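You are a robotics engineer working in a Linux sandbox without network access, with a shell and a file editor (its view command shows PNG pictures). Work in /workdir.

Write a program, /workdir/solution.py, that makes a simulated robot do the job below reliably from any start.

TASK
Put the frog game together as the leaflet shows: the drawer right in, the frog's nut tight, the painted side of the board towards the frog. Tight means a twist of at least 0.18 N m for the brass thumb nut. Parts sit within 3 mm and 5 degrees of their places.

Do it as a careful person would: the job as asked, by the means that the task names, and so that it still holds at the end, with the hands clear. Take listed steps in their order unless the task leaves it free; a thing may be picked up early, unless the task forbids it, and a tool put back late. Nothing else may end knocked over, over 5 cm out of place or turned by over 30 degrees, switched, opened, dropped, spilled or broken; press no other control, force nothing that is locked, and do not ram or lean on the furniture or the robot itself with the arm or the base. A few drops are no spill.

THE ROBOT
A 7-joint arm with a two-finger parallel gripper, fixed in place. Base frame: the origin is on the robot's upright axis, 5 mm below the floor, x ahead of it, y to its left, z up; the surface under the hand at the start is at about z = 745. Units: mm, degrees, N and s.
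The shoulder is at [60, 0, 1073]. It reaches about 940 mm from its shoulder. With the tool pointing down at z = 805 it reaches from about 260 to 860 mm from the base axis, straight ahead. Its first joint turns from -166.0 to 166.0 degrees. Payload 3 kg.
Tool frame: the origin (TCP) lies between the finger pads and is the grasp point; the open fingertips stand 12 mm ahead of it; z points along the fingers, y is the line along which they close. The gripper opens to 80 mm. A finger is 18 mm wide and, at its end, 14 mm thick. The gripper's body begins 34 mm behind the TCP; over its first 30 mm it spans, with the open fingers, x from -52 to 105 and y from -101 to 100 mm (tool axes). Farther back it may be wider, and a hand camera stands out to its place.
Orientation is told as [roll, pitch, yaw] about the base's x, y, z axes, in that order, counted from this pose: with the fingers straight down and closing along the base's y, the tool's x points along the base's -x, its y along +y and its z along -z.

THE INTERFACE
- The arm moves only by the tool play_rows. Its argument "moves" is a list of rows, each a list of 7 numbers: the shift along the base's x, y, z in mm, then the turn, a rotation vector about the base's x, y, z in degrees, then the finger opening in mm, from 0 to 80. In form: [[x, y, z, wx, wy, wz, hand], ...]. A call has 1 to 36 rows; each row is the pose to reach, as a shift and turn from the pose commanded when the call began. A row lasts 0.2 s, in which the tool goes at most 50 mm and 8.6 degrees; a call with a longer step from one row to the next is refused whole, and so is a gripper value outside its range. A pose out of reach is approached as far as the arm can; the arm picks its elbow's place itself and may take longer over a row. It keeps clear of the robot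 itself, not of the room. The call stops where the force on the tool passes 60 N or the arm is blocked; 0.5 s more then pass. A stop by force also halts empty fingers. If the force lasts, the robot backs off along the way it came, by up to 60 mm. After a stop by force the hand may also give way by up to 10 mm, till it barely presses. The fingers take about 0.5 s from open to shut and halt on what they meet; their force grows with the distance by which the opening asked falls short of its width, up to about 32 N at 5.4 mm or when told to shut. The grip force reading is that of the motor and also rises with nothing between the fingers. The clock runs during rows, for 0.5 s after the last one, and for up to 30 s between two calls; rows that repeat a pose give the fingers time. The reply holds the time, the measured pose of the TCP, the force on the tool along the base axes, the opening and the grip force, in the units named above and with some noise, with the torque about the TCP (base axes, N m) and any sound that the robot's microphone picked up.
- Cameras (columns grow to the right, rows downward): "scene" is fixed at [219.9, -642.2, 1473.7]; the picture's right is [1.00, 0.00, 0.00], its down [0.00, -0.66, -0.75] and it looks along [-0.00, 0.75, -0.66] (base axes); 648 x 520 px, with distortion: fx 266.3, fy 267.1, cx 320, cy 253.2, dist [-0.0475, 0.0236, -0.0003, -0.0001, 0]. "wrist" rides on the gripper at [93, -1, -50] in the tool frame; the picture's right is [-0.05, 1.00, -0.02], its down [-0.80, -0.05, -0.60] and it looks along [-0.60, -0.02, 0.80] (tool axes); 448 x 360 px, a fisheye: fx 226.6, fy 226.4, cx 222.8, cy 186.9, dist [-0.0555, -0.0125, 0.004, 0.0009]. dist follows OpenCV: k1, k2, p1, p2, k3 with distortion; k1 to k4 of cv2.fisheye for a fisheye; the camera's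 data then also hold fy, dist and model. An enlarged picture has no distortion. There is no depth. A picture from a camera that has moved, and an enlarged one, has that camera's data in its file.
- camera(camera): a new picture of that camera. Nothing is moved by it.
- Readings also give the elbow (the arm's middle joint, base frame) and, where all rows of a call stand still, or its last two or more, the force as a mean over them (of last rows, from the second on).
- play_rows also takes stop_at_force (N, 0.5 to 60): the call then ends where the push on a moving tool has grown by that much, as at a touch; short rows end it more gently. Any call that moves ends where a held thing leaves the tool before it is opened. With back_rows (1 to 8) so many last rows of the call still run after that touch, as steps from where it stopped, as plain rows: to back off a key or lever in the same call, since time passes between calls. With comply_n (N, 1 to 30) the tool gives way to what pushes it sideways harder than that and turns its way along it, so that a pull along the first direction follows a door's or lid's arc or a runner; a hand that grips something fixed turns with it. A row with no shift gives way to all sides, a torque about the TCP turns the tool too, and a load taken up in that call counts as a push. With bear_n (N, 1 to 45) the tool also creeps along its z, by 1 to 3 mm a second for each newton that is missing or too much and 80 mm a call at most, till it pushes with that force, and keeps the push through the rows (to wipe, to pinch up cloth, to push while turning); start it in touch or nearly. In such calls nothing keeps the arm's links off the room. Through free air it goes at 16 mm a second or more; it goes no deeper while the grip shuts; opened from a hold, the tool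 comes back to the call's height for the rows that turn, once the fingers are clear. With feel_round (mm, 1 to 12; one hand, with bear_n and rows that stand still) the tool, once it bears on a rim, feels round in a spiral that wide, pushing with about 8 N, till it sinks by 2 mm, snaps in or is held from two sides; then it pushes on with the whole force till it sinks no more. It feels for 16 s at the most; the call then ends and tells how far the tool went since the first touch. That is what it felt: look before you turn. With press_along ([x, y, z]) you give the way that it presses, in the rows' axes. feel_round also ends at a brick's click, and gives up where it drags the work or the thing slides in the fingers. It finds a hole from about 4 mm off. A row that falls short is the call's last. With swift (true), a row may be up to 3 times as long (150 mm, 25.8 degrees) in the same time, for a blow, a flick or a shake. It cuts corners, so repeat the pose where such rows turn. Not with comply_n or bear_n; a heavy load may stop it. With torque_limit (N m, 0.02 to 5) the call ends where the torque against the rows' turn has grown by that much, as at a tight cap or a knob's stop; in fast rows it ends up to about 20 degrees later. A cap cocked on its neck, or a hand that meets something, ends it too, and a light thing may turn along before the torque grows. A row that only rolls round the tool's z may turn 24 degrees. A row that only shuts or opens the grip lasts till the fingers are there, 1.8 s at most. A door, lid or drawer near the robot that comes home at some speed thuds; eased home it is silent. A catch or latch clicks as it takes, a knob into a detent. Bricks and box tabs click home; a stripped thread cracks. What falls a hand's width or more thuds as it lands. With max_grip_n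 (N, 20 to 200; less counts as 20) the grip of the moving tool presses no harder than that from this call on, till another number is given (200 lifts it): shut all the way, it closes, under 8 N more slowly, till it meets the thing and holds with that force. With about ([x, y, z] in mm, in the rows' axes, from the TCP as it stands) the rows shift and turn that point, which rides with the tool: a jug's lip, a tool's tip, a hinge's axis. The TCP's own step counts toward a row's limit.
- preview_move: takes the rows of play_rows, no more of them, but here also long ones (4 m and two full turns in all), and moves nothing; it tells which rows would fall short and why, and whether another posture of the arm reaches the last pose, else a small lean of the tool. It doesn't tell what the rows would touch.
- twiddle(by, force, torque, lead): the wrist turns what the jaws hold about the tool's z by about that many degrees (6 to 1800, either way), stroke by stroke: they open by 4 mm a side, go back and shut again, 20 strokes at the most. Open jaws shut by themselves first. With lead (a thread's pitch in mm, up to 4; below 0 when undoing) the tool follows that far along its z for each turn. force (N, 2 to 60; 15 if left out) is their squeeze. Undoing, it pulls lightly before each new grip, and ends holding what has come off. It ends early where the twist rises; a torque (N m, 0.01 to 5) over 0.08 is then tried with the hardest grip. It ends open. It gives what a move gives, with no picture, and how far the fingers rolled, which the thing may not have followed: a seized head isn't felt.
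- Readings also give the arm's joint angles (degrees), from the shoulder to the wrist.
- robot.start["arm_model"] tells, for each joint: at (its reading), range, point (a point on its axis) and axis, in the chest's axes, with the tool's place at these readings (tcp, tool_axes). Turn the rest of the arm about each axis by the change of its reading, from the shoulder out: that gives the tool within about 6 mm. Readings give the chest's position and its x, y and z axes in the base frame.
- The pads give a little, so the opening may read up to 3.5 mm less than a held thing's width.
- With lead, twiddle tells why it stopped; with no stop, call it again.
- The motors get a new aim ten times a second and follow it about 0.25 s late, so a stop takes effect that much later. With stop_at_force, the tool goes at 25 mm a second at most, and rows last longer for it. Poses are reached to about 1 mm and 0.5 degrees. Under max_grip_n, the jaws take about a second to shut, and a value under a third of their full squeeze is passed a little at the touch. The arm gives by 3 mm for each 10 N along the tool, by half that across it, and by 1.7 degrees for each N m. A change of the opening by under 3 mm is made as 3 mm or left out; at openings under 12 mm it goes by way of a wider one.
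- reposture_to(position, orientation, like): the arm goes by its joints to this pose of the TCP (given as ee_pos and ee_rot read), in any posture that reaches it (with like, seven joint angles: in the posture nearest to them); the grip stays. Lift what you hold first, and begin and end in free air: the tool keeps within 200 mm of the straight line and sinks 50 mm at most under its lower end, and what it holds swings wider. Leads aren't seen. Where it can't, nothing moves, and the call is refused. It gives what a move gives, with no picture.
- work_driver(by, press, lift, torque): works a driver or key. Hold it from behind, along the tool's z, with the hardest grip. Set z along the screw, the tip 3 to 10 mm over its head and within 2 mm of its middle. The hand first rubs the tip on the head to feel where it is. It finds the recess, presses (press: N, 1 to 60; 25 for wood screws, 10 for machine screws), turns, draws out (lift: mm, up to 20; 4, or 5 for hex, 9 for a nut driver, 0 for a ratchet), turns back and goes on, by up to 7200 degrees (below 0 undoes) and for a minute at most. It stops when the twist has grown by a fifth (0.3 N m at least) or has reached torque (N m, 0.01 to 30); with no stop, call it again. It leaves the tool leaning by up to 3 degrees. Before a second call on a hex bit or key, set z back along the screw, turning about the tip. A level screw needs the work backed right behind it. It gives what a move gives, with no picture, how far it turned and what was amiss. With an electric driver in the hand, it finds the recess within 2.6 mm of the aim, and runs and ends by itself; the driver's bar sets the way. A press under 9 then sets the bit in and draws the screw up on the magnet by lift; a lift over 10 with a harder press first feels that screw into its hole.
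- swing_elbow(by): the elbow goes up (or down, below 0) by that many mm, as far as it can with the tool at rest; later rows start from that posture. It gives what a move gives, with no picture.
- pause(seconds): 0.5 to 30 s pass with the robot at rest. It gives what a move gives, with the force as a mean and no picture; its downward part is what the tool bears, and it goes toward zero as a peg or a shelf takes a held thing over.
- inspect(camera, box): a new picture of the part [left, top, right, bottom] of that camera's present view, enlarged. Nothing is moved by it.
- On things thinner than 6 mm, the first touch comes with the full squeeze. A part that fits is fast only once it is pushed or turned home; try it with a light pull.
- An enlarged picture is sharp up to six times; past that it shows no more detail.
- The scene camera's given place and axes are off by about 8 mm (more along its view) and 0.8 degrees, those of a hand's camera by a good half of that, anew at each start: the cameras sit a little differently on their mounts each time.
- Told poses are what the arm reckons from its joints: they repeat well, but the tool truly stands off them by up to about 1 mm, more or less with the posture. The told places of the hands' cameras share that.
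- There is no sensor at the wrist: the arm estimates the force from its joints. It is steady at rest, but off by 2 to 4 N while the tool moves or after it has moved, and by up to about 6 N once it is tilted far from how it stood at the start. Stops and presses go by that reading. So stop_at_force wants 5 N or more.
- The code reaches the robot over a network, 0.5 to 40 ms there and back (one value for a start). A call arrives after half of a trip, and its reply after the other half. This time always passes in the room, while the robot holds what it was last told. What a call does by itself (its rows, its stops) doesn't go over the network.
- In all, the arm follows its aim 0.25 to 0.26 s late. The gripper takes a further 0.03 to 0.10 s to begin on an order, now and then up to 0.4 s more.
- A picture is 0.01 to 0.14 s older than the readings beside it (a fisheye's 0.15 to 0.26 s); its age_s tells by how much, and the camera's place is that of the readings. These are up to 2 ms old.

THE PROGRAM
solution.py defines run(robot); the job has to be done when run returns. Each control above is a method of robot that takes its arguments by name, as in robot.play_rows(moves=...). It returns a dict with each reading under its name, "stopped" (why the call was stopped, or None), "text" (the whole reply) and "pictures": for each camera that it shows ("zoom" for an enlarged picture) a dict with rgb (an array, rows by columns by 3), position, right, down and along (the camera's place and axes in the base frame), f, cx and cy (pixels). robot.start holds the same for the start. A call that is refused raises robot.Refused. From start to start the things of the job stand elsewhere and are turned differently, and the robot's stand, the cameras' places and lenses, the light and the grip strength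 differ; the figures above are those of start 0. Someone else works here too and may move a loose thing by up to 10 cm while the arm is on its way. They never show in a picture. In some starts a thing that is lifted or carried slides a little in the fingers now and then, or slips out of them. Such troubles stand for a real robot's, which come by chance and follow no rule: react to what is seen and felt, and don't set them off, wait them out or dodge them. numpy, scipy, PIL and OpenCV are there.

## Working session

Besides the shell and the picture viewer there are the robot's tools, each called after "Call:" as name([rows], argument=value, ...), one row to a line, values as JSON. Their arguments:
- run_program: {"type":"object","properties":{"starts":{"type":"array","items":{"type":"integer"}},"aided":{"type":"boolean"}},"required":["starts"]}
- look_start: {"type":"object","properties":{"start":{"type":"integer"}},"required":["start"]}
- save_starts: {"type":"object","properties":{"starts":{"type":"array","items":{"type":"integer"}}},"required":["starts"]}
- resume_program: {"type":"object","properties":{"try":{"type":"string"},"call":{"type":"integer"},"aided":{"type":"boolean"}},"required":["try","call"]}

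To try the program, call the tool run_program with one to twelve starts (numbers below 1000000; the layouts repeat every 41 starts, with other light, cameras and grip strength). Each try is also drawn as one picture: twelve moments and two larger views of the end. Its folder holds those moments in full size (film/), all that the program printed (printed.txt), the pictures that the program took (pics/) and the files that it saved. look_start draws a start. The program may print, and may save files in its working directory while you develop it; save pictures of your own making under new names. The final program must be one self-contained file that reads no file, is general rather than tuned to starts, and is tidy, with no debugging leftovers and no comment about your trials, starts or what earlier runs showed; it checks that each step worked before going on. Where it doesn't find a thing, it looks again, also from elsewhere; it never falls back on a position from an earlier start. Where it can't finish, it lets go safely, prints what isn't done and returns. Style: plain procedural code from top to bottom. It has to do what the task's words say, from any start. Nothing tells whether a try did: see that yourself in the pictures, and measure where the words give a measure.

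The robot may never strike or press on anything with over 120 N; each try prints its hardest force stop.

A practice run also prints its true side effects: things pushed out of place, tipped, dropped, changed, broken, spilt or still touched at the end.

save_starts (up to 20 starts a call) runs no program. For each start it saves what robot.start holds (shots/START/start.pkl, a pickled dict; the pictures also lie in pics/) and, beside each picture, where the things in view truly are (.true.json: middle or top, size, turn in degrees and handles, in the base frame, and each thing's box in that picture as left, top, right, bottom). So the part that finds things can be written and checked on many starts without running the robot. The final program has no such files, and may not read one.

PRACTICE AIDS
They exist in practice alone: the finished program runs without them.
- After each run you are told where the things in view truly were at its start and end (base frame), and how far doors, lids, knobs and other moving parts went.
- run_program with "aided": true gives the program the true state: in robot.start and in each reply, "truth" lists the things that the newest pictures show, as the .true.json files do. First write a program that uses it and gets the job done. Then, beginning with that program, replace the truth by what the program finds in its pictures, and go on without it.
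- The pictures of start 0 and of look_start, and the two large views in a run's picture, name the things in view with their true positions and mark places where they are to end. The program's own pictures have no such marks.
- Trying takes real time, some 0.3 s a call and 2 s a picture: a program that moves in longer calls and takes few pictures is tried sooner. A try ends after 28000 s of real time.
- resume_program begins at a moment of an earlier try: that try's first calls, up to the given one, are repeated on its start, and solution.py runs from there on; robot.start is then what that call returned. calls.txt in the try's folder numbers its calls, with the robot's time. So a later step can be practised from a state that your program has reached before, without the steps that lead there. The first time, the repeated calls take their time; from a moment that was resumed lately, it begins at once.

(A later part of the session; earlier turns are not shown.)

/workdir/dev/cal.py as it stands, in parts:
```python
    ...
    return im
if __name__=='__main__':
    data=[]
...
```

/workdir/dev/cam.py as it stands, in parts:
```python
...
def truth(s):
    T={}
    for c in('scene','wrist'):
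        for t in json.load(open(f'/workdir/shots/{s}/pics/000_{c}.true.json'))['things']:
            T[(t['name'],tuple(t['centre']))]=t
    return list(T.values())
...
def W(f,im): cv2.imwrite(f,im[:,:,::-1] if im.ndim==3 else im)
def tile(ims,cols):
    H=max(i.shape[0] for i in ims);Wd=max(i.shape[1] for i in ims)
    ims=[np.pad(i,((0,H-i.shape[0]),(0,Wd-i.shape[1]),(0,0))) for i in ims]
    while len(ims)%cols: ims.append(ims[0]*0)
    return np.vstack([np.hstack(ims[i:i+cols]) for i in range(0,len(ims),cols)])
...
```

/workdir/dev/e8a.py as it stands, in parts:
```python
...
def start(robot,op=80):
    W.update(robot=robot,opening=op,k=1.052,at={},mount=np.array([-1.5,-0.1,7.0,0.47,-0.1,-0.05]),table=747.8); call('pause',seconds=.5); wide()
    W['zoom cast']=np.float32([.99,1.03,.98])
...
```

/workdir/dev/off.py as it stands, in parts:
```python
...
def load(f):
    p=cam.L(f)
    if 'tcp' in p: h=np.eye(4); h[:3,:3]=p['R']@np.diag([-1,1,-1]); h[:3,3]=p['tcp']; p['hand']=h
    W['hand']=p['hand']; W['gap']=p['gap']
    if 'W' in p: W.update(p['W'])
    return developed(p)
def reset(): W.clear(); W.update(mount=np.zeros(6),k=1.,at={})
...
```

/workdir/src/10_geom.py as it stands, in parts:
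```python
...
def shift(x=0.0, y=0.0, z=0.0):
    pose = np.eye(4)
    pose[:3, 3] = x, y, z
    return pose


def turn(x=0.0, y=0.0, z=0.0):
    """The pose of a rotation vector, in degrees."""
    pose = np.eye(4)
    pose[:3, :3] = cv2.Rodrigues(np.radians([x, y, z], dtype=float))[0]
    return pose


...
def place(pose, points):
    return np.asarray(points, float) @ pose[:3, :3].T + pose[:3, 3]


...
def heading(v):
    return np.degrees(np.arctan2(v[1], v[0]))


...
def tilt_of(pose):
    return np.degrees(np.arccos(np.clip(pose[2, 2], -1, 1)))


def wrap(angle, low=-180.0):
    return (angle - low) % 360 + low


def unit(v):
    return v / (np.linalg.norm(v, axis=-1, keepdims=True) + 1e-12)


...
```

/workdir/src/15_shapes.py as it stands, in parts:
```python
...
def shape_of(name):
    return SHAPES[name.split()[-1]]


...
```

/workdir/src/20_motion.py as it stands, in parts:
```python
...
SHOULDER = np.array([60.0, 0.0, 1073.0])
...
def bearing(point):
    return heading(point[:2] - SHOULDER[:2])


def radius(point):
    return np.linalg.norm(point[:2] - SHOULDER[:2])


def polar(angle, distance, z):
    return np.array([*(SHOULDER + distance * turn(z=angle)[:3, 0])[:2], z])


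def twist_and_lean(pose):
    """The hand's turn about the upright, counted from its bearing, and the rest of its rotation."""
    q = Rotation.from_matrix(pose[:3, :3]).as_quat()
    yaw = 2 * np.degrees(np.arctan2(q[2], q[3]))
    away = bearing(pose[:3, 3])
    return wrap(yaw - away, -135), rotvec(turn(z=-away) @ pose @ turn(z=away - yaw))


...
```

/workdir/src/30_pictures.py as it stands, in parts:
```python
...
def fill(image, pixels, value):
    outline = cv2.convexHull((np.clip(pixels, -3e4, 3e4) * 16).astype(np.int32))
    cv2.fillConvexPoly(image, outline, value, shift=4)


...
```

```bash
cd /workdir && cat dev/cam.py dev/mont.py dev/e6.py dev/e5.py; cat shots/1/pics/000_scene.true.json | head -c 3000; ls shots/1 shots/1/pics runs/013_start1 runs/011_start1
```

```text
import numpy as np, cv2, pickle, json
def project(pic,P):
    P=np.asarray(P,float); d=P-pic['position']
    x,y,z=d@pic['right'],d@pic['down'],d@pic['along']
    m=pic.get('model'); fy=pic.get('fy',pic['f'])
    if m=='fisheye':
        r=np.hypot(x,y)+1e-9; t=np.arctan2(r,z); k=pic['dist']; t=np.minimum(t,1.45)
        s=t*(1+k[0]*t**2+k[1]*t**4+k[2]*t**6+k[3]*t**8)/r; u,v=x*s,y*s
    else:
        z=np.maximum(z,1e-3); u,v=x/z,y/z
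        if m=='radial':
            k=pic['dist']; r2=u*u+v*v; g=1+k[0]*r2+k[1]*r2**2+k[4]*r2**3
            u,v=u*g+2*k[2]*u*v+k[3]*(r2+2*u*u), v*g+k[2]*(r2+2*v*v)+2*k[3]*u*v
    return np.stack([pic['cx']+pic['f']*u,pic['cy']+fy*v],-1)
def ray(pic,uv):
    uv=np.asarray(uv,float)
    d=pic['along']+((uv[...,0]-pic['cx'])/pic['f'])[...,None]*pic['right']+((uv[...,1]-pic['cy'])/pic['f'])[...,None]*pic['down']
    return d/np.linalg.norm(d,axis=-1,keepdims=True)
def onz(pic,uv,z):
    d=ray(pic,uv); return pic['position']+d*((z-pic['position'][2])/d[...,2])[...,None]
def plane(pic,o,ex,ey,xr,yr,res):
    """image with columns along ex, rows along -ey"""
    xs=np.arange(xr[0],xr[1]+1e-6,res); ys=np.arange(yr[1],yr[0]-1e-6,-res)
    P=np.asarray(o,float)+xs[None,:,None]*np.asarray(ex,float)+ys[:,None,None]*np.asarray(ey,float)
    uv=project(pic,P).astype(np.float32)
    return cv2.remap(pic['rgb'],uv[...,0],uv[...,1],cv2.INTER_CUBIC)
def grid(im,xr,yr,res,step=10):
    im=np.ascontiguousarray(im); o=im.copy()
    for x in range(int(np.ceil(xr[0]/step))*step,int(xr[1])+1,step):
        c=int(round((x-xr[0])/res)); cv2.line(o,(c,0),(c,im.shape[0]),(255,255,255),1)
    for y in range(int(np.ceil(yr[0]/step))*step,int(yr[1])+1,step):
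        c=int(round((yr[1]-y)/res)); cv2.line(o,(0,c),(im.shape[1],c),(255,255,255),1)
    im=cv2.addWeighted(im,.78,o,.22,0)
    for x in range(int(np.ceil(xr[0]/step))*step,int(xr[1])+1,step): cv2.putText(im,str(x),(int((x-xr[0])/res)-8,10),0,.33,(255,0,255))
    for y in range(int(np.ceil(yr[0]/step))*step,int(yr[1])+1,step): cv2.putText(im,str(y),(0,int((yr[1]-y)/res)+3),0,.33,(255,0,255))
    return im
def truth(s):
    T={}
    for c in('scene','wrist'):
        for t in json.load(open(f'/workdir/shots/{s}/pics/000_{c}.true.json'))['things']:
            T[(t['name'],tuple(t['centre']))]=t
    return list(T.values())
def L(f): return pickle.load(open(f,'rb'))
def W(f,im): cv2.imwrite(f,im[:,:,::-1] if im.ndim==3 else im)
def tile(ims,cols):
    H=max(i.shape[0] for i in ims);Wd=max(i.shape[1] for i in ims)
    ims=[np.pad(i,((0,H-i.shape[0]),(0,Wd-i.shape[1]),(0,0))) for i in ims]
    while len(ims)%cols: ims.append(ims[0]*0)
    return np.vstack([np.hstack(ims[i:i+cols]) for i in range(0,len(ims),cols)])
def ax(a): a=np.radians(a); return np.array([np.cos(a),np.sin(a),0]),np.array([-np.sin(a),np.cos(a),0])
import sys,cv2,numpy as np
# mont.py out cols size files...
out,cols,size=sys.argv[1],int(sys.argv[2]),int(sys.argv[3]); ims=[]
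for f in sys.argv[4:]:
    im=cv2.imread(f); s=size/im.shape[1]
    im=cv2.resize(im,None,fx=s,fy=s,interpolation=cv2.INTER_AREA if s<1 else cv2.INTER_CUBIC)
    cv2.putText(im,'/'.join(f.split('/')[-2:])[-40:-4],(3,12),0,0.4,(255,0,255),1); ims.append(im)
H=max(i.shape[0] for i in ims)
ims=[np.pad(i[:,:size],((0,H-i.shape[0]),(0,size-i[:,:size].shape[1]),(0,0))) for i in ims]
while len(ims)%cols: ims.append(ims[0]*0)
cv2.imwrite(out,np.vstack([np.hstack(ims[i:i+cols]) for i in range(0,len(ims),cols)]))
def run(robot):
    init(robot); T=S['T']; t=T['frog game case']
    go([*S['p'][:2],1150])
    a0=azim(t['centre']); k=t['size'][0]/250; c=np.array([*t['centre'][:2],t['foot_top_z'][0]+70*k])
    for i,a in enumerate((-32,0,32)):
        go(*view_pose(polar(a0+a,640,740),500,a0+a,14),hold=2)
        wide(f'sv{i}')
        if i==0: zoom_tool(cube((-10,10),(-58,-37),(-12,14)),'fl');zoom_tool(cube((-10,10),(58,37),(-12,14)),'fr')
        zoom_tool(cube((-10,10),(-58,58),(-12,14)),f'fb{i}')
    D=c+cube((-125,125),(-80,80),(0,))@rz(t['yaw']).T*k
    for i,(y,tl,d) in enumerate(((0,15,340),(-75,35,250),(0,45,230),(85,35,250))):
        go(*view_pose(c,d,a0+y,tl),hold=2); zoom_on(D,f'c{i}')
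def sh(t=''):
    r=S['r']; print(t,r['time_s'],r['ee_pos'],r['ee_rot'],r['wrist_force'],r['wrist_torque'],r['finger_gap'],r['grasp_force'])
def run(robot):
    init(robot); T=S['T']
    c=np.array(T['frog game case']['centre']); k=263/250; c[2]=747
    C=lambda x,y,z: c+rz(-39)@np.array([x,y,z])*k
    go([550,200,1000],rz(51)@DOWN); sh()
    for i in range(3): note(robot.pause(seconds=.5)); sh('p')
    print(S['r']['text'])
    for i in range(2): note(robot.play_rows(moves=[[0,0,0,0,0,0,80]])); sh('0')
    for i in range(3): note(robot.play_rows(moves=[[0.3,0.3,0.3,0,0,0.2,80]])); sh('.3')
    for i in range(3): note(robot.play_rows(moves=[[-0.3,-0.3,-0.3,0,0,-0.2,80]])); sh('-.3')
    go(C(0,-44,160));go(C(0,-44,160));
    go(C(0,-44,88),step=15); sh()
    go(hand=0); sh()
    go(S['p']+[0,0,10],step=3,hold=3); sh()
    go(S['p']+[0,0,30],step=5,hold=3); sh()
    scene(c+[0,0,60],150,'lift')
    go(S['p']+[0,0,-38],step=5,hold=3); sh()
    go(S['p']+[-20,-20,0],rz(90)@DOWN,step=5,turn=3,hold=3); sh()
    go(hand=80);go(S['p']+[0,0,80])
{"time_s": 0.0, "things": [{"name": "frog game case", "centre": [606.0, 215.0, 810.0], "size": [263.0, 168.0, 125.0], "yaw": -39.0, "tilt": 0, "foot_top_z": [747.0, 873.0], "box": [212, 210, 282, 258]}, {"name": "scoring drawer", "centre": [369.0, 476.0, 771.0], "size": [236.0, 171.0, 47.0], "yaw": -147.0, "tilt": 0, "foot_top_z": [747.0, 794.0], "box": [140, 216, 207, 261]}, {"name": "green frog", "centre": [650.0, -142.0, 778.0], "size": [121.0, 62.0, 62.0], "yaw": -111.0, "tilt": 0, "foot_top_z": [747.0, 809.0], "box": [301, 267, 321, 295]}, {"name": "paddle wheel", "centre": [714.0, 508.0, 761.0], "size": [65.0, 27.0, 27.0], "yaw": -116.0, "tilt": 0, "foot_top_z": [747.0, 775.0], "box": [236, 204, 242, 212]}, {"name": "painted back board",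 "centre": [867.0, -2.0, 817.0], "size": [227.0, 8.0, 126.0], "yaw": 142.0, "tilt": 0, "foot_top_z": [754.0, 880.0], "box": [300, 216, 355, 243]}, {"name": "brass hoop", "centre": [755.0, -29.0, 788.0], "size": [57.0, 6.0, 68.0], "yaw": 102.0, "tilt": 0, "foot_top_z": [754.0, 822.0], "box": [306, 242, 318, 257]}, {"name": "brass hoop", "centre": [774.0, -122.0, 788.0], "size": [57.0, 6.0, 68.0], "yaw": 102.0, "tilt": 0, "foot_top_z": [754.0, 822.0], "box": [325, 251, 337, 265]}, {"name": "brass thumb nut", "centre": [746.0, -188.0, 755.0], "size": [26.0, 26.0, 15.0], "yaw": 3.0, "tilt": 0, "foot_top_z": [747.0, 762.0], "box": [334, 273, 341, 279]}]}runs/011_start1:
c0.pkl
c0.png
c1.pkl
c1.png
c2.pkl
c2.png
c3.pkl
c3.png
calls.txt
fb0.pkl
fb0.png
fb1.pkl
fb1.png
fb2.pkl
fb2.png
film
film.png
fl.pkl
fl.png
fr.pkl
fr.png
pics
printed.txt
solution.py
sv0.pkl
sv0.png
sv1.pkl
sv1.png
sv2.pkl
sv2.png

runs/013_start1:
calls.txt
film
film.png
frog_0.pkl
frog_0.png
frog_1.pkl
frog_1.png
frog_2.pkl
frog_2.png
frog_3.pkl
frog_3.png
nut_0.pkl
nut_0.png
nut_1.pkl
nut_1.png
nut_2.pkl
nut_2.png
nut_3.pkl
nut_3.png
nut_s.png
nut_s2.png
pics
printed.txt
solution.py

shots/1:
pics
start.pkl

shots/1/pics:
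000_scene.json
000_scene.png
000_scene.true.json
000_wrist.json
000_wrist.png
000_wrist.true.json
```

View /workdir/start0/pics/000_scene.png

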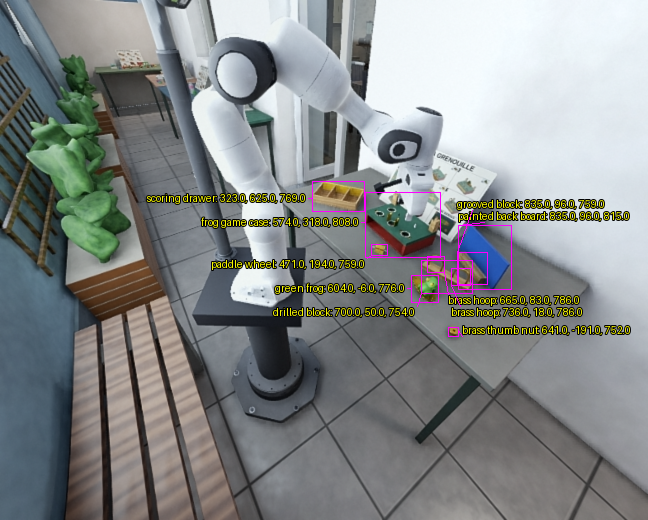

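```bash
cd /workdir && ls . dev /tmp/*.png 2>/dev/null | head -120; python3 - <<'E'
import json,glob
names=set()
for f in glob.glob('/workdir/shots/*/pics/*.true.json'):
    for t in json.load(open(f))['things']: names.add(t['name'])
print(names)
E
cat runs/013_start1/printed.txt | tail -30
```

```text
/tmp/a.png
/tmp/b.png
/tmp/c.png

.:
dev
lay.py
pics
runs
shots
solution.py
src
start0

dev:
base.py
cal.py
cal1.npy
cam.py
dbg.py
e1.py
e2.py
e3.py
e4.py
e5.py
e6.py
e7.py
e8.py
e8a.py
m1.py
meas.py
mont.py
off.py
old_edges.py
{'drilled block', 'green frog', 'painted back board', 'leaflet', 'grooved block', 'scoring drawer', 'frog game case', 'brass hoop', 'brass thumb nut', 'paddle wheel'}
[ 0.13 19.9  18.56  0.31 -0.15  0.11]
None
 [618.2 230.5 860.4] [ 0.9  0.7 51.2] F [ 0.  -1.4 -0.2] [0.05 0.21 0.04] gap 0.0 j -18.9 -38.4
[-0.17 20.22 -3.6  -0.19  0.34  0.11]
[([613.0, 224.0, 810.0], -39.0, 0, [747.0, 873.0]), ([603.0, -62.0, 778.0], -102.0, 0, [747.0, 809.0])]
grip nut [ 753.1 -187.2  783.4] [  3.2  -1.3 -14. ] F [-1.  -0.5  5.9] [ 0.23 -0.23 -0.2 ] gap 0.0 j -26.2 -19.9
lift [ 753.2 -186.   806.2] [  2.8  -1.2 -13.9] F [-1.7 -1.7 -1.5] [ 0.11 -0.2  -0.36] gap 0.0 j -27.2 -19.1
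held [ 0.  0.  0.  0.  0. -0.] 0.0
case [-0.29  0.19 -0.06  0.04 -0.06 -0.04] 0.9173333333333333
[  62.2    19.75   19.65   -0.11   -0.13 -133.47]
None
 [674.4 206.2 860.2] [ 3.2 -1.5 95.7] F [-1.2 -0.8  1.1] [-0.03 -0.14  0.2 ] gap 0.0 j -9.5 -84.1
[  61.79   19.68    3.55    0.11    0.36 -133.48]
time_s: 93.8
ee_pos: [674.4, 206.3, 860.3]
ee_rot: [3.2, -1.5, 95.7]
wrist_force: [-1.3, -0.8, 1.2]
mean force: [-1.28, -0.87, 1.14]
wrist_torque: [-0.03, -0.15, 0.2]
finger_gap: 0.0
grasp_force: 26.4
joint angles: [26.7, 34.2, -9.5, 102.0, 10.2, 47.4, -84.1]
elbow: [285.2, 97.9, 1289.2]
chest position: [-0.0, 0.0, 1073.1]
chest axes: [[1.0, 0.0, 0.0], [0.0, 1.0, 0.0], [0.0, 0.0, 1.0]]
stops so far: 1, the hardest at 67 N
fingers rolled: 0.0
strokes: 0
stopped: the jaws are shut, and hold nothing
[  61.73   19.75    3.65    0.11    0.36 -133.48]
```

```bash
cd /workdir && cat lay.py; ls pics | head; python3 - <<'E'
import sys; sys.path.insert(0,'/workdir/dev')
import cam
for s in range(41):
    T=cam.truth(s); print(s,len(T),[n for n in ('leaflet','drilled block','grooved block','scoring drawer','paddle wheel','brass thumb nut','green frog','painted back board') if not any(t['name']==n for t in T)], sum(t['name']=='brass hoop' for t in T))
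print([t for t in cam.truth(0) if t['name']=='leaflet'])
E
```

```text
import json,pickle,sys,numpy as np
for s in list(range(43))+[82]:
    d=pickle.load(open(f'shots/{s}/start.pkl','rb'))
    T={}
    for c in('scene','wrist'):
        for t in json.load(open(f'shots/{s}/pics/000_{c}.true.json'))['things']:
            T[(t['name'],tuple(t['centre']))]=t
    sh={'frog game case':'CASE','scoring drawer':'drw','green frog':'frog','paddle wheel':'whl','painted back board':'brd','brass hoop':'hp','brass thumb nut':'nut'}
    o=[]
    for n in sh:
        for k,t in T.items():
            if k[0]==n: o.append(f"{sh[n]}({t['centre'][0]:.0f},{t['centre'][1]:.0f},{t['yaw']:.0f}"+(f",T{t['tilt']}" if t['tilt'] else '')+")")
    c=[t for k,t in T.items() if k[0]=='frog game case']
    print(s,c[0]['size'][0] if c else None,c[0]['foot_top_z'][0] if c else None,' '.join(o),'cam',d['pictures']['scene']['position'].round().astype(int).tolist(),'ee',np.round(d['ee_pos']).astype(int).tolist(),round(d['ee_rot'][2]), set(k[0] for k in T)-set(sh)-{'drilled block','grooved block'} or '')
0 10 ['leaflet'] 2
1 8 ['leaflet', 'drilled block', 'grooved block'] 2
2 8 ['leaflet', 'drilled block', 'grooved block'] 2
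3 9 ['leaflet', 'grooved block'] 2
4 9 ['leaflet', 'grooved block'] 2
5 8 ['leaflet', 'drilled block', 'grooved block'] 2
6 9 ['leaflet', 'grooved block'] 2
7 8 ['leaflet', 'drilled block', 'grooved block'] 2
8 8 ['leaflet', 'drilled block', 'grooved block'] 2
9 8 ['leaflet', 'drilled block', 'grooved block'] 2
10 9 ['leaflet', 'grooved block'] 2
11 9 ['leaflet', 'grooved block'] 2
12 8 ['leaflet', 'drilled block', 'grooved block'] 2
13 8 ['leaflet', 'drilled block', 'grooved block'] 2
14 9 ['leaflet', 'grooved block'] 2
15 9 ['leaflet', 'grooved block'] 2
16 8 ['leaflet', 'drilled block', 'grooved block'] 2
17 9 ['leaflet', 'grooved block'] 2
18 8 ['leaflet', 'drilled block', 'grooved block'] 2
19 8 ['leaflet', 'drilled block', 'grooved block'] 2
20 8 ['leaflet', 'drilled block', 'grooved block'] 2
21 8 ['leaflet', 'drilled block', 'grooved block'] 2
22 8 ['leaflet', 'drilled block', 'grooved block'] 2
23 8 ['leaflet', 'drilled block', 'grooved block'] 2
24 11 [] 2
25 8 ['leaflet', 'drilled block', 'grooved block'] 2
26 8 ['leaflet', 'drilled block', 'grooved block'] 2
27 8 ['leaflet', 'drilled block', 'grooved block'] 2
28 9 ['leaflet', 'grooved block'] 2
29 8 ['leaflet', 'drilled block', 'grooved block'] 2
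30 10 ['leaflet'] 2
31 9 ['drilled block', 'grooved block'] 2
32 8 ['leaflet', 'drilled block', 'grooved block'] 2
33 8 ['leaflet', 'drilled block', 'grooved block'] 2
34 8 ['leaflet', 'drilled block', 'grooved block'] 2
35 9 ['leaflet', 'grooved block'] 2
36 9 ['leaflet', 'grooved block'] 2
37 8 ['leaflet', 'drilled block', 'grooved block'] 2
38 8 ['leaflet', 'drilled block', 'grooved block'] 2
39 8 ['leaflet', 'drilled block', 'grooved block'] 2
40 8 ['leaflet', 'drilled block', 'grooved block'] 2
[]
```

```bash
cd /workdir && cat > dev/maps.py <<'E'
exec(open('/workdir/dev/off.py').read())
COL={'red':(200,60,40),'deck':(40,140,110),'white':(255,255,255),'hole':(0,0,0),'wood':(210,170,110),'any':(150,150,150),'yellow':(240,220,0),'brass':(200,160,30),'green':(60,200,40),'blue':(40,80,230)}
def canvas(a0,S=.36):
    im=np.full((int(800*S),int(1250*S),3),70,np.uint8)
    def px(P):
        q=place(turn(z=-a0)@shift(-60),np.c_[np.asarray(P)[:,:2],np.zeros(len(P))]); return np.stack([(625-q[:,1])*S,(1050-q[:,0])*S],1)
    for r in (400,600,800): cv2.polylines(im,[px([polar(a0+a,r,0) for a in range(-80,81,4)]).astype(np.int32)],False,(100,100,100))
    return im,px
def paint(im,px,at):
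    for n,p in at.items():
        for c,v,_ in sorted(shape_of(n),key=lambda s:s[1][:,2].max()): fill(im,px(place(p,v*W['k'])),COL.get(c,(255,255,255)))
def layout(s):
    o,k,tb=truth(s); W['k']=k; W['table']=tb; o.pop('hoop'); o={'groove':o['board']@shift(z=-6*k),**o}; return o
if __name__=='__main__':
    ims=[]
    for s in range(int(sys.argv[1]),int(sys.argv[2])):
        reset(); o=layout(s); k=W['k']; im,px=canvas(bearing(o['case'][:3,3])); paint(im,px,o)
        cv2.polylines(im,[px(place(o['case'],k*np.array([[-113,-80,0],[113,-80,0],[113,-250,0],[-113,-250,0]]))).astype(np.int32)],True,(255,0,255))
        cv2.putText(im,f"{s} b{bearing(o['case'][:3,3]):.0f} k{k:.2f}",(4,16),0,.5,(255,255,255)); ims.append(im)
    cam.W('/tmp/a.png',cam.tile(ims,4))
E
python3 dev/maps.py 0 20; cp /tmp/a.png /tmp/b.png; python3 dev/maps.py 20 41; python3 - <<'E'
import sys; sys.path.insert(0,'/workdir/dev')
import cam
for s in (24,31): print([t for t in cam.truth(s) if t['name']=='leaflet'])
E
```

```text
[{'name': 'leaflet', 'centre': [339.0, 795.0, 887.0], 'size': [447.0, 205.0, 282.0], 'yaw': -34.0, 'tilt': 0, 'foot_top_z': [746.0, 1028.0], 'box': [314, 4, 449, 364]}]
[{'name': 'leaflet', 'centre': [655.0, 495.0, 877.0], 'size': [418.0, 192.0, 264.0], 'yaw': -46.0, 'tilt': 0, 'foot_top_z': [746.0, 1009.0], 'box': [261, 96, 484, 343]}]
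```

View /tmp/b.png

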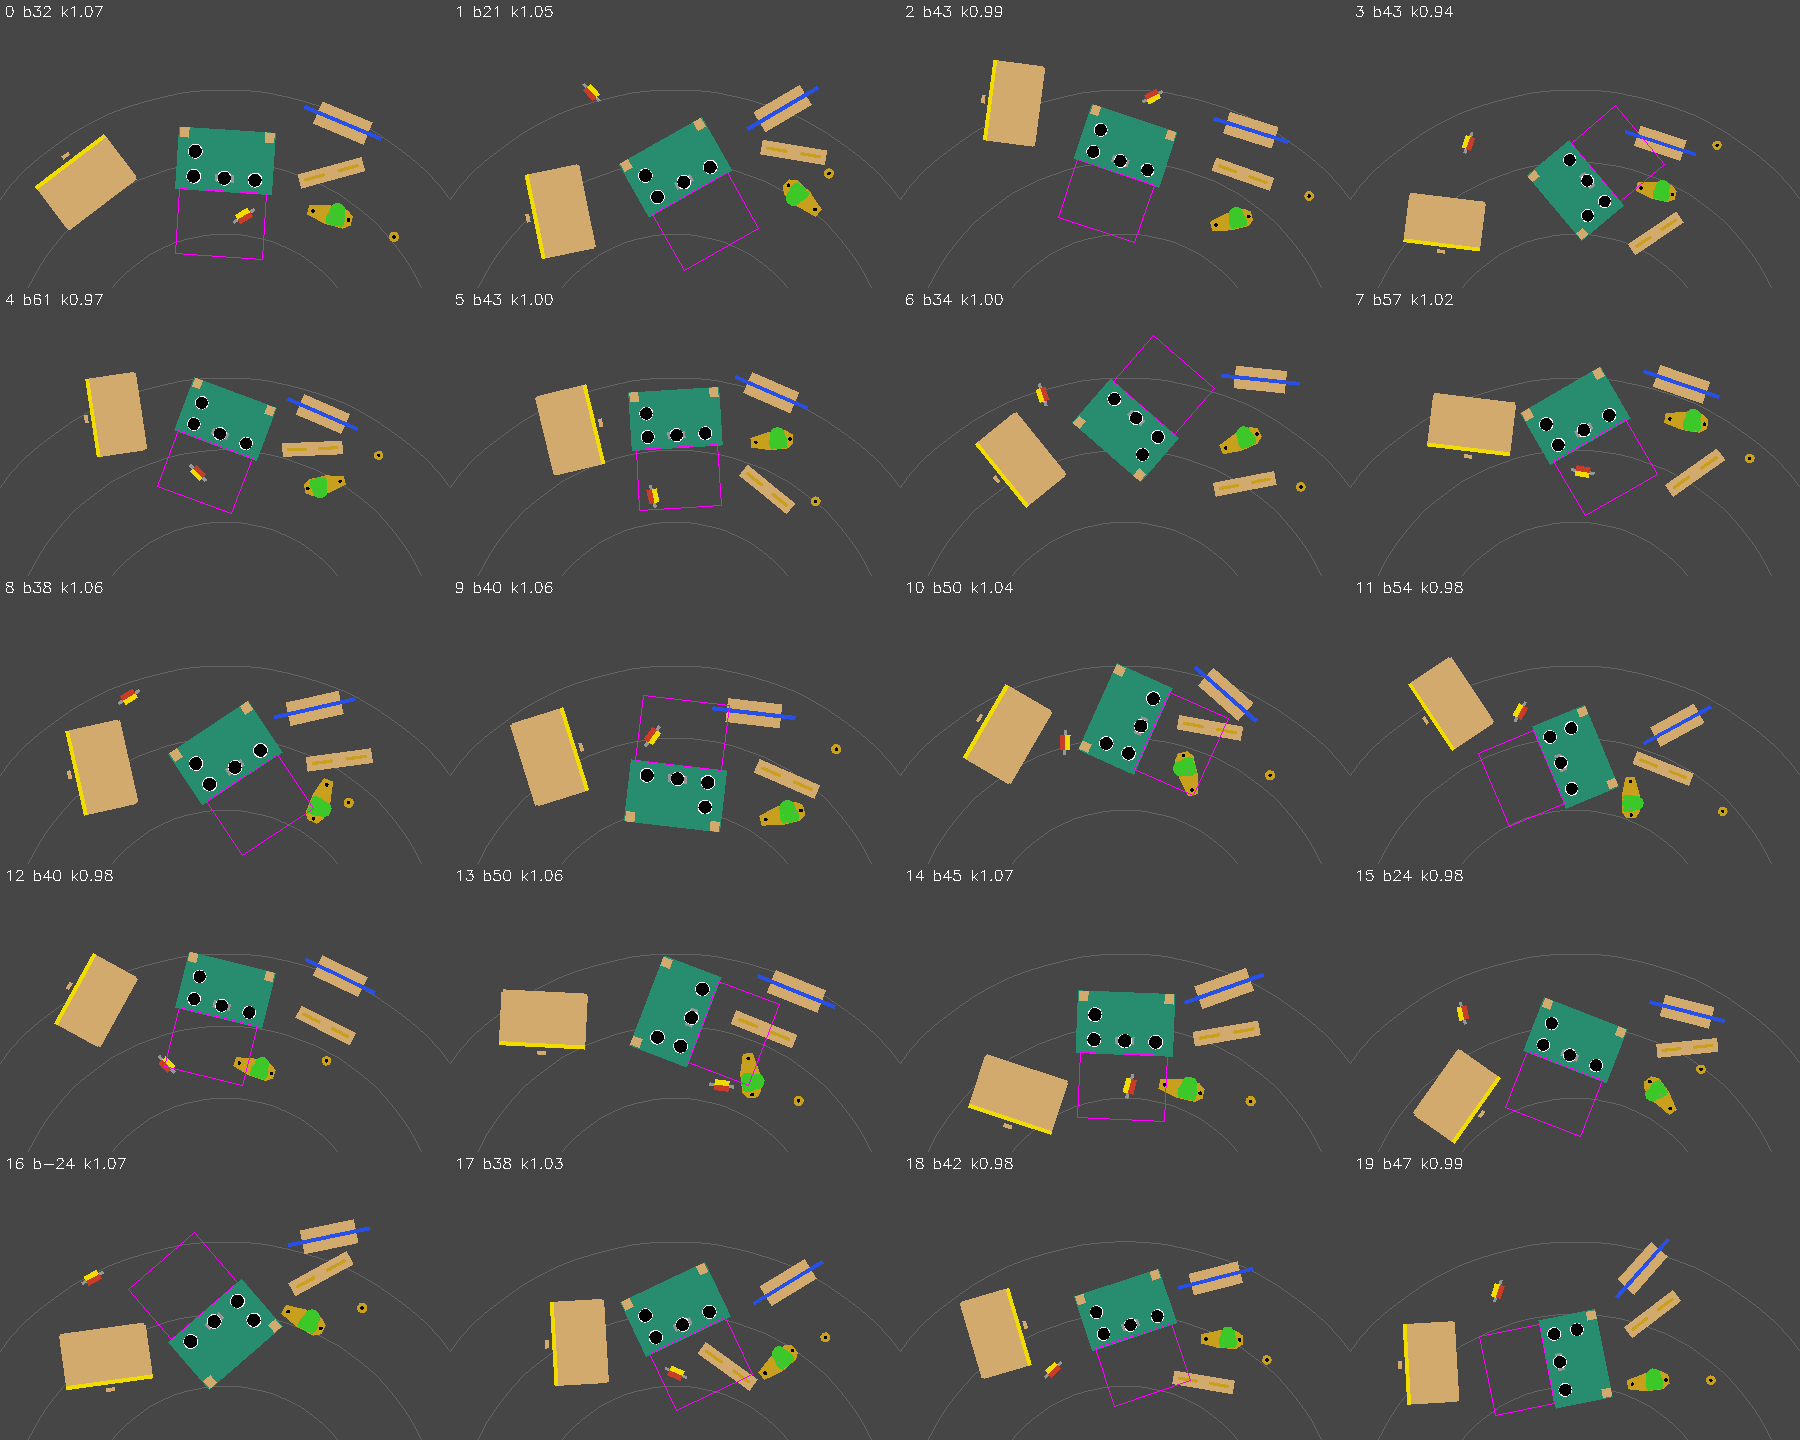

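View /tmp/a.png

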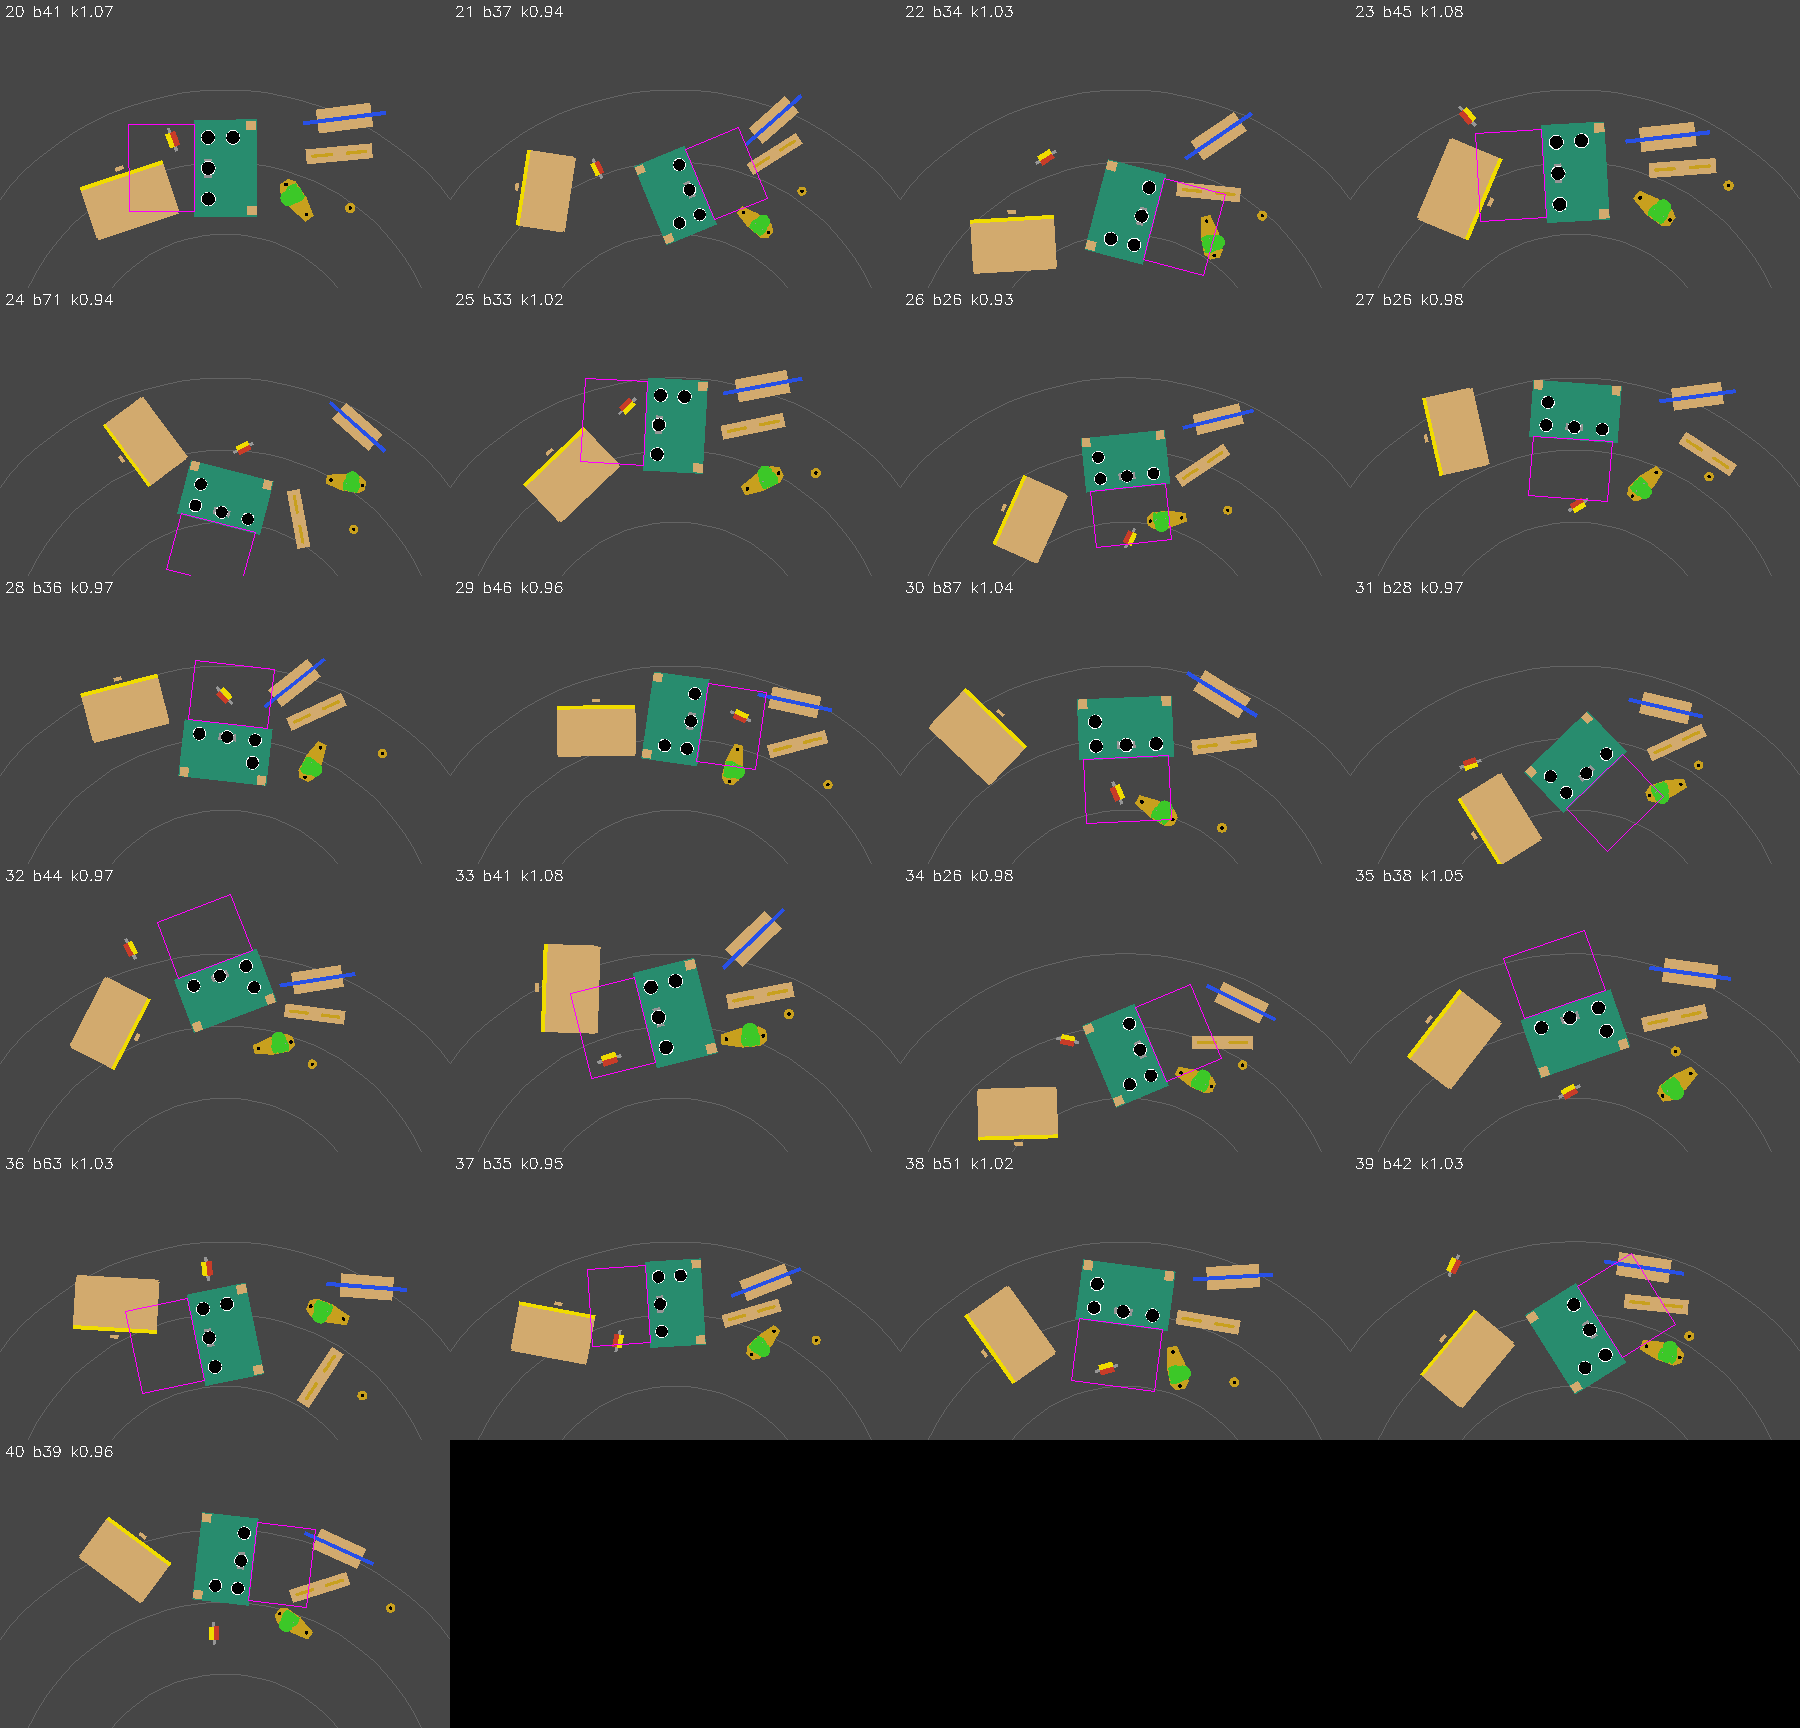

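```bash
cd /workdir && python3 dev/mont.py /tmp/a.png 3 520 runs/012_start1/s1.png runs/012_start1/s2.png runs/013_start1/nut_s.png runs/008_start3/sv1.png runs/008_start16/sv1.png runs/011_start32/sv1.png; python3 - <<'E'
import pickle,numpy as np
d=pickle.load(open('/workdir/shots/1/start.pkl','rb')); print(d['arm_model'])
E
```

```text
{'at': [49.43, -15.72, 1.46, 129.2, 0.41, 66.51, 50.61], 'range': [[-164.0, 164.0], [-99.0, 99.0], [-164.0, 164.0], [6.0, 174.0], [-164.0, 164.0], [-33.0, 179.0], [-209.0, 119.0]], 'point': [[60.0, 0.0, 0.0], [60.0, 0.0, 0.0], [4.3, -65.0, 304.2], [54.4, -3.4, 326.5], [297.9, 294.9, 249.1], [297.9, 294.9, 249.1], [353.7, 362.9, 142.1]], 'axis': [[0.0, 0.0, 1.0], [-0.7596, 0.6504, 0.0], [-0.1762, -0.2058, 0.9626], [-0.7754, 0.6315, -0.0069], [0.5813, 0.7094, -0.3986], [-0.7736, 0.6337, -0.0003], [0.0002, -0.0002, -1.0]], 'slides': [False, False, False, False, False, False, False], 'tcp': [353.8, 362.9, 42.1], 'tool_axes': [[-1.0, -0.0011, -0.0002], [-0.0011, 1.0, -0.0002], [0.0002, -0.0002, -1.0]]}
```

View /tmp/a.png

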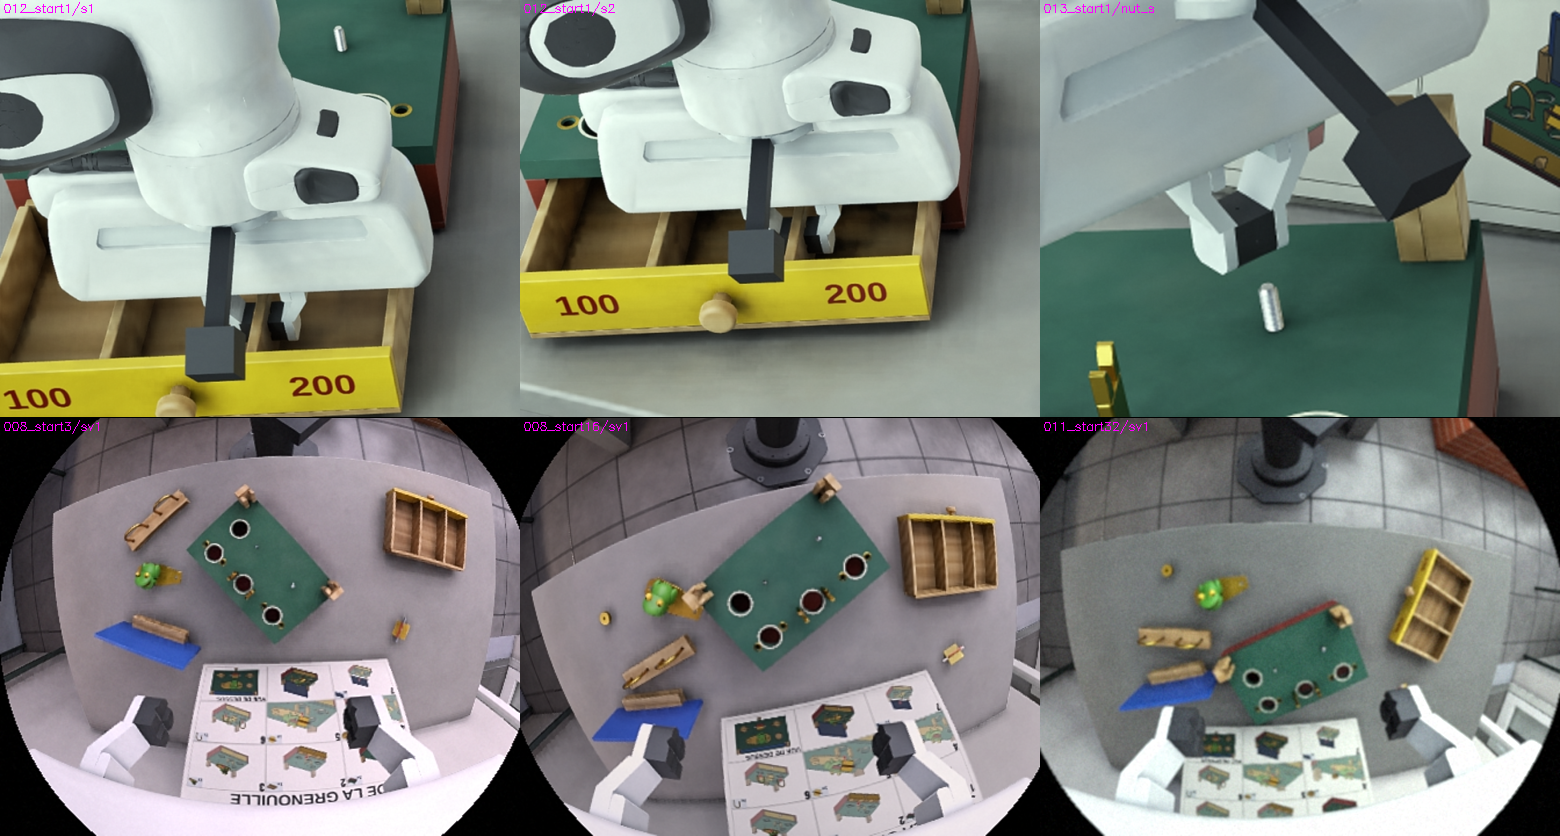

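```bash
cd /workdir && cat > /tmp/ik.py <<'E'
exec(open('/workdir/dev/off.py').read())
m=pickle.load(open('/workdir/shots/1/start.pkl','rb'))['arm_model']
def fk(q):
    T=np.eye(4)
    for a,p,ax,x in zip(m['at'],m['point'],m['axis'],q):
        T=T@shift(*p)@turn(*(np.array(ax)*(x-a)))@shift(*-np.array(p))
    t=shift(*m['tcp']); t[:3,:3]=np.array(m['tool_axes']).T@np.diag([-1,1,-1])
    return shift(z=1073)@T@t
def wrist_for(pose):
    flange, up = place(pose, [0, 0, 207]), pose[:3, 2]
    forearm = SHOULDER - flange
    for _ in range(4):
        inward = unit(forearm - up * (forearm @ up))
        line = SHOULDER - flange - 88 * inward
        stretch, line = np.linalg.norm(line), unit(line)
        bend = np.arccos(min((stretch ** 2 + 393 ** 2 - 327 ** 2) / (2 * stretch * 393), 1)) + 0.21
        forearm = np.cos(bend) * line + np.sin(bend) * unit(Z - line * line[2])
    return stretch, wrap(-heading(-inward @ pose[:3, :3]), -135), np.degrees(np.arcsin(forearm @ up))
rng=np.random.default_rng(0); n=0
while n<22:
    q=np.array([rng.uniform(-30,80),rng.uniform(-20,80),0,rng.uniform(28,160),rng.uniform(-50,50),rng.uniform(0,120),rng.uniform(-200,110)])
    P=fk(q)
    if tilt_of(P)<40 and 750<P[2,3]<1200: n+=1; print(q.round(),round(radius(P[:3,3])),round(P[2,3]),round(tilt_of(P)),np.round(wrist_for(P)),round(twist_and_lean(P)[0]))
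E
python3 /tmp/ik.py
```

```text
[ 74.  26.   0. 128.  -0.  64.  44.] 399 794 38 [459. -44.  26.] -43
[59. 36.  0. 66. -9. 98. -6.] 658 1058 22 [678.   6.  -8.] 9
[15. 71.  0. 34. 32. 50. 57.] 892 946 38 [718. -57.  41.] -76
[ 74.  -7.   0. 142. -44.  46. -67.] 479 994 31 [389.  66.  44.] 106
[ 28. -11.   0. 158.   7.   1.  40.] 486 997 33 [357.  17.  81.] -45
[  78.   39.    0.   70.  -31.   81. -140.] 720 1025 32 [669. 139.   9.] 155
[ -22.  -13.    0.  143.   13.   60. -149.] 414 1002 14 [386. 149.  30.] 137
[ 44.  12.   0. 122.  -4.  61.  45.] 514 938 15 [488. -45.  29.] -41
[ 42.  71.   0.  37.  33.  46. -99.] 893 923 38 [717. 100.  45.] 78
[  10.   22.    0.   99.  -39.   49. -200.] 701 1037 33 [581. 200.  41.] -132
[ 52.  65.   0.  46.  20.  99. 104.] 691 856 36 [ 709. -104.   -8.] -113
[ -15.   11.    0.  123.   40.   41. -126.] 596 974 28 [485. 126.  49.] 92
[ 34.  -1.   0. 157. -39.  54. -78.] 315 861 38 [310.  78.  36.] 123
[ 28.   3.   0. 131. -33.  69. -34.] 461 976 36 [447.  34.  21.] 63
[ 44.  56.   0.  42.  12.  50. -10.] 885 1078 34 [713.  10.  41.] 3
[  26.   62.    0.   57.  -42.   66. -141.] 792 865 38 [695. 140.  24.] 167
[ 10.  38.   0.  98. -14.  76.   9.] 558 839 34 [587.  -9.  13.] 3
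[  31.   19.    0.  110.    9.   41. -106.] 653 980 12 [538. 106.  49.] 99
[  66.   12.    0.   95.    9.   87. -154.] 575 1116 16 [596. 154.   3.] 149
[  44.   37.    0.  111.   40.   20. -154.] 656 810 21 [537. 155.  69.] 118
[72. 22.  0. 79. 11. 80.  5.] 675 1142 11 [647.  -5.  10.] -10
[ -17.   23.    0.  110.  -12.   85. -128.] 482 917 40 [538. 128.   5.] 139
```

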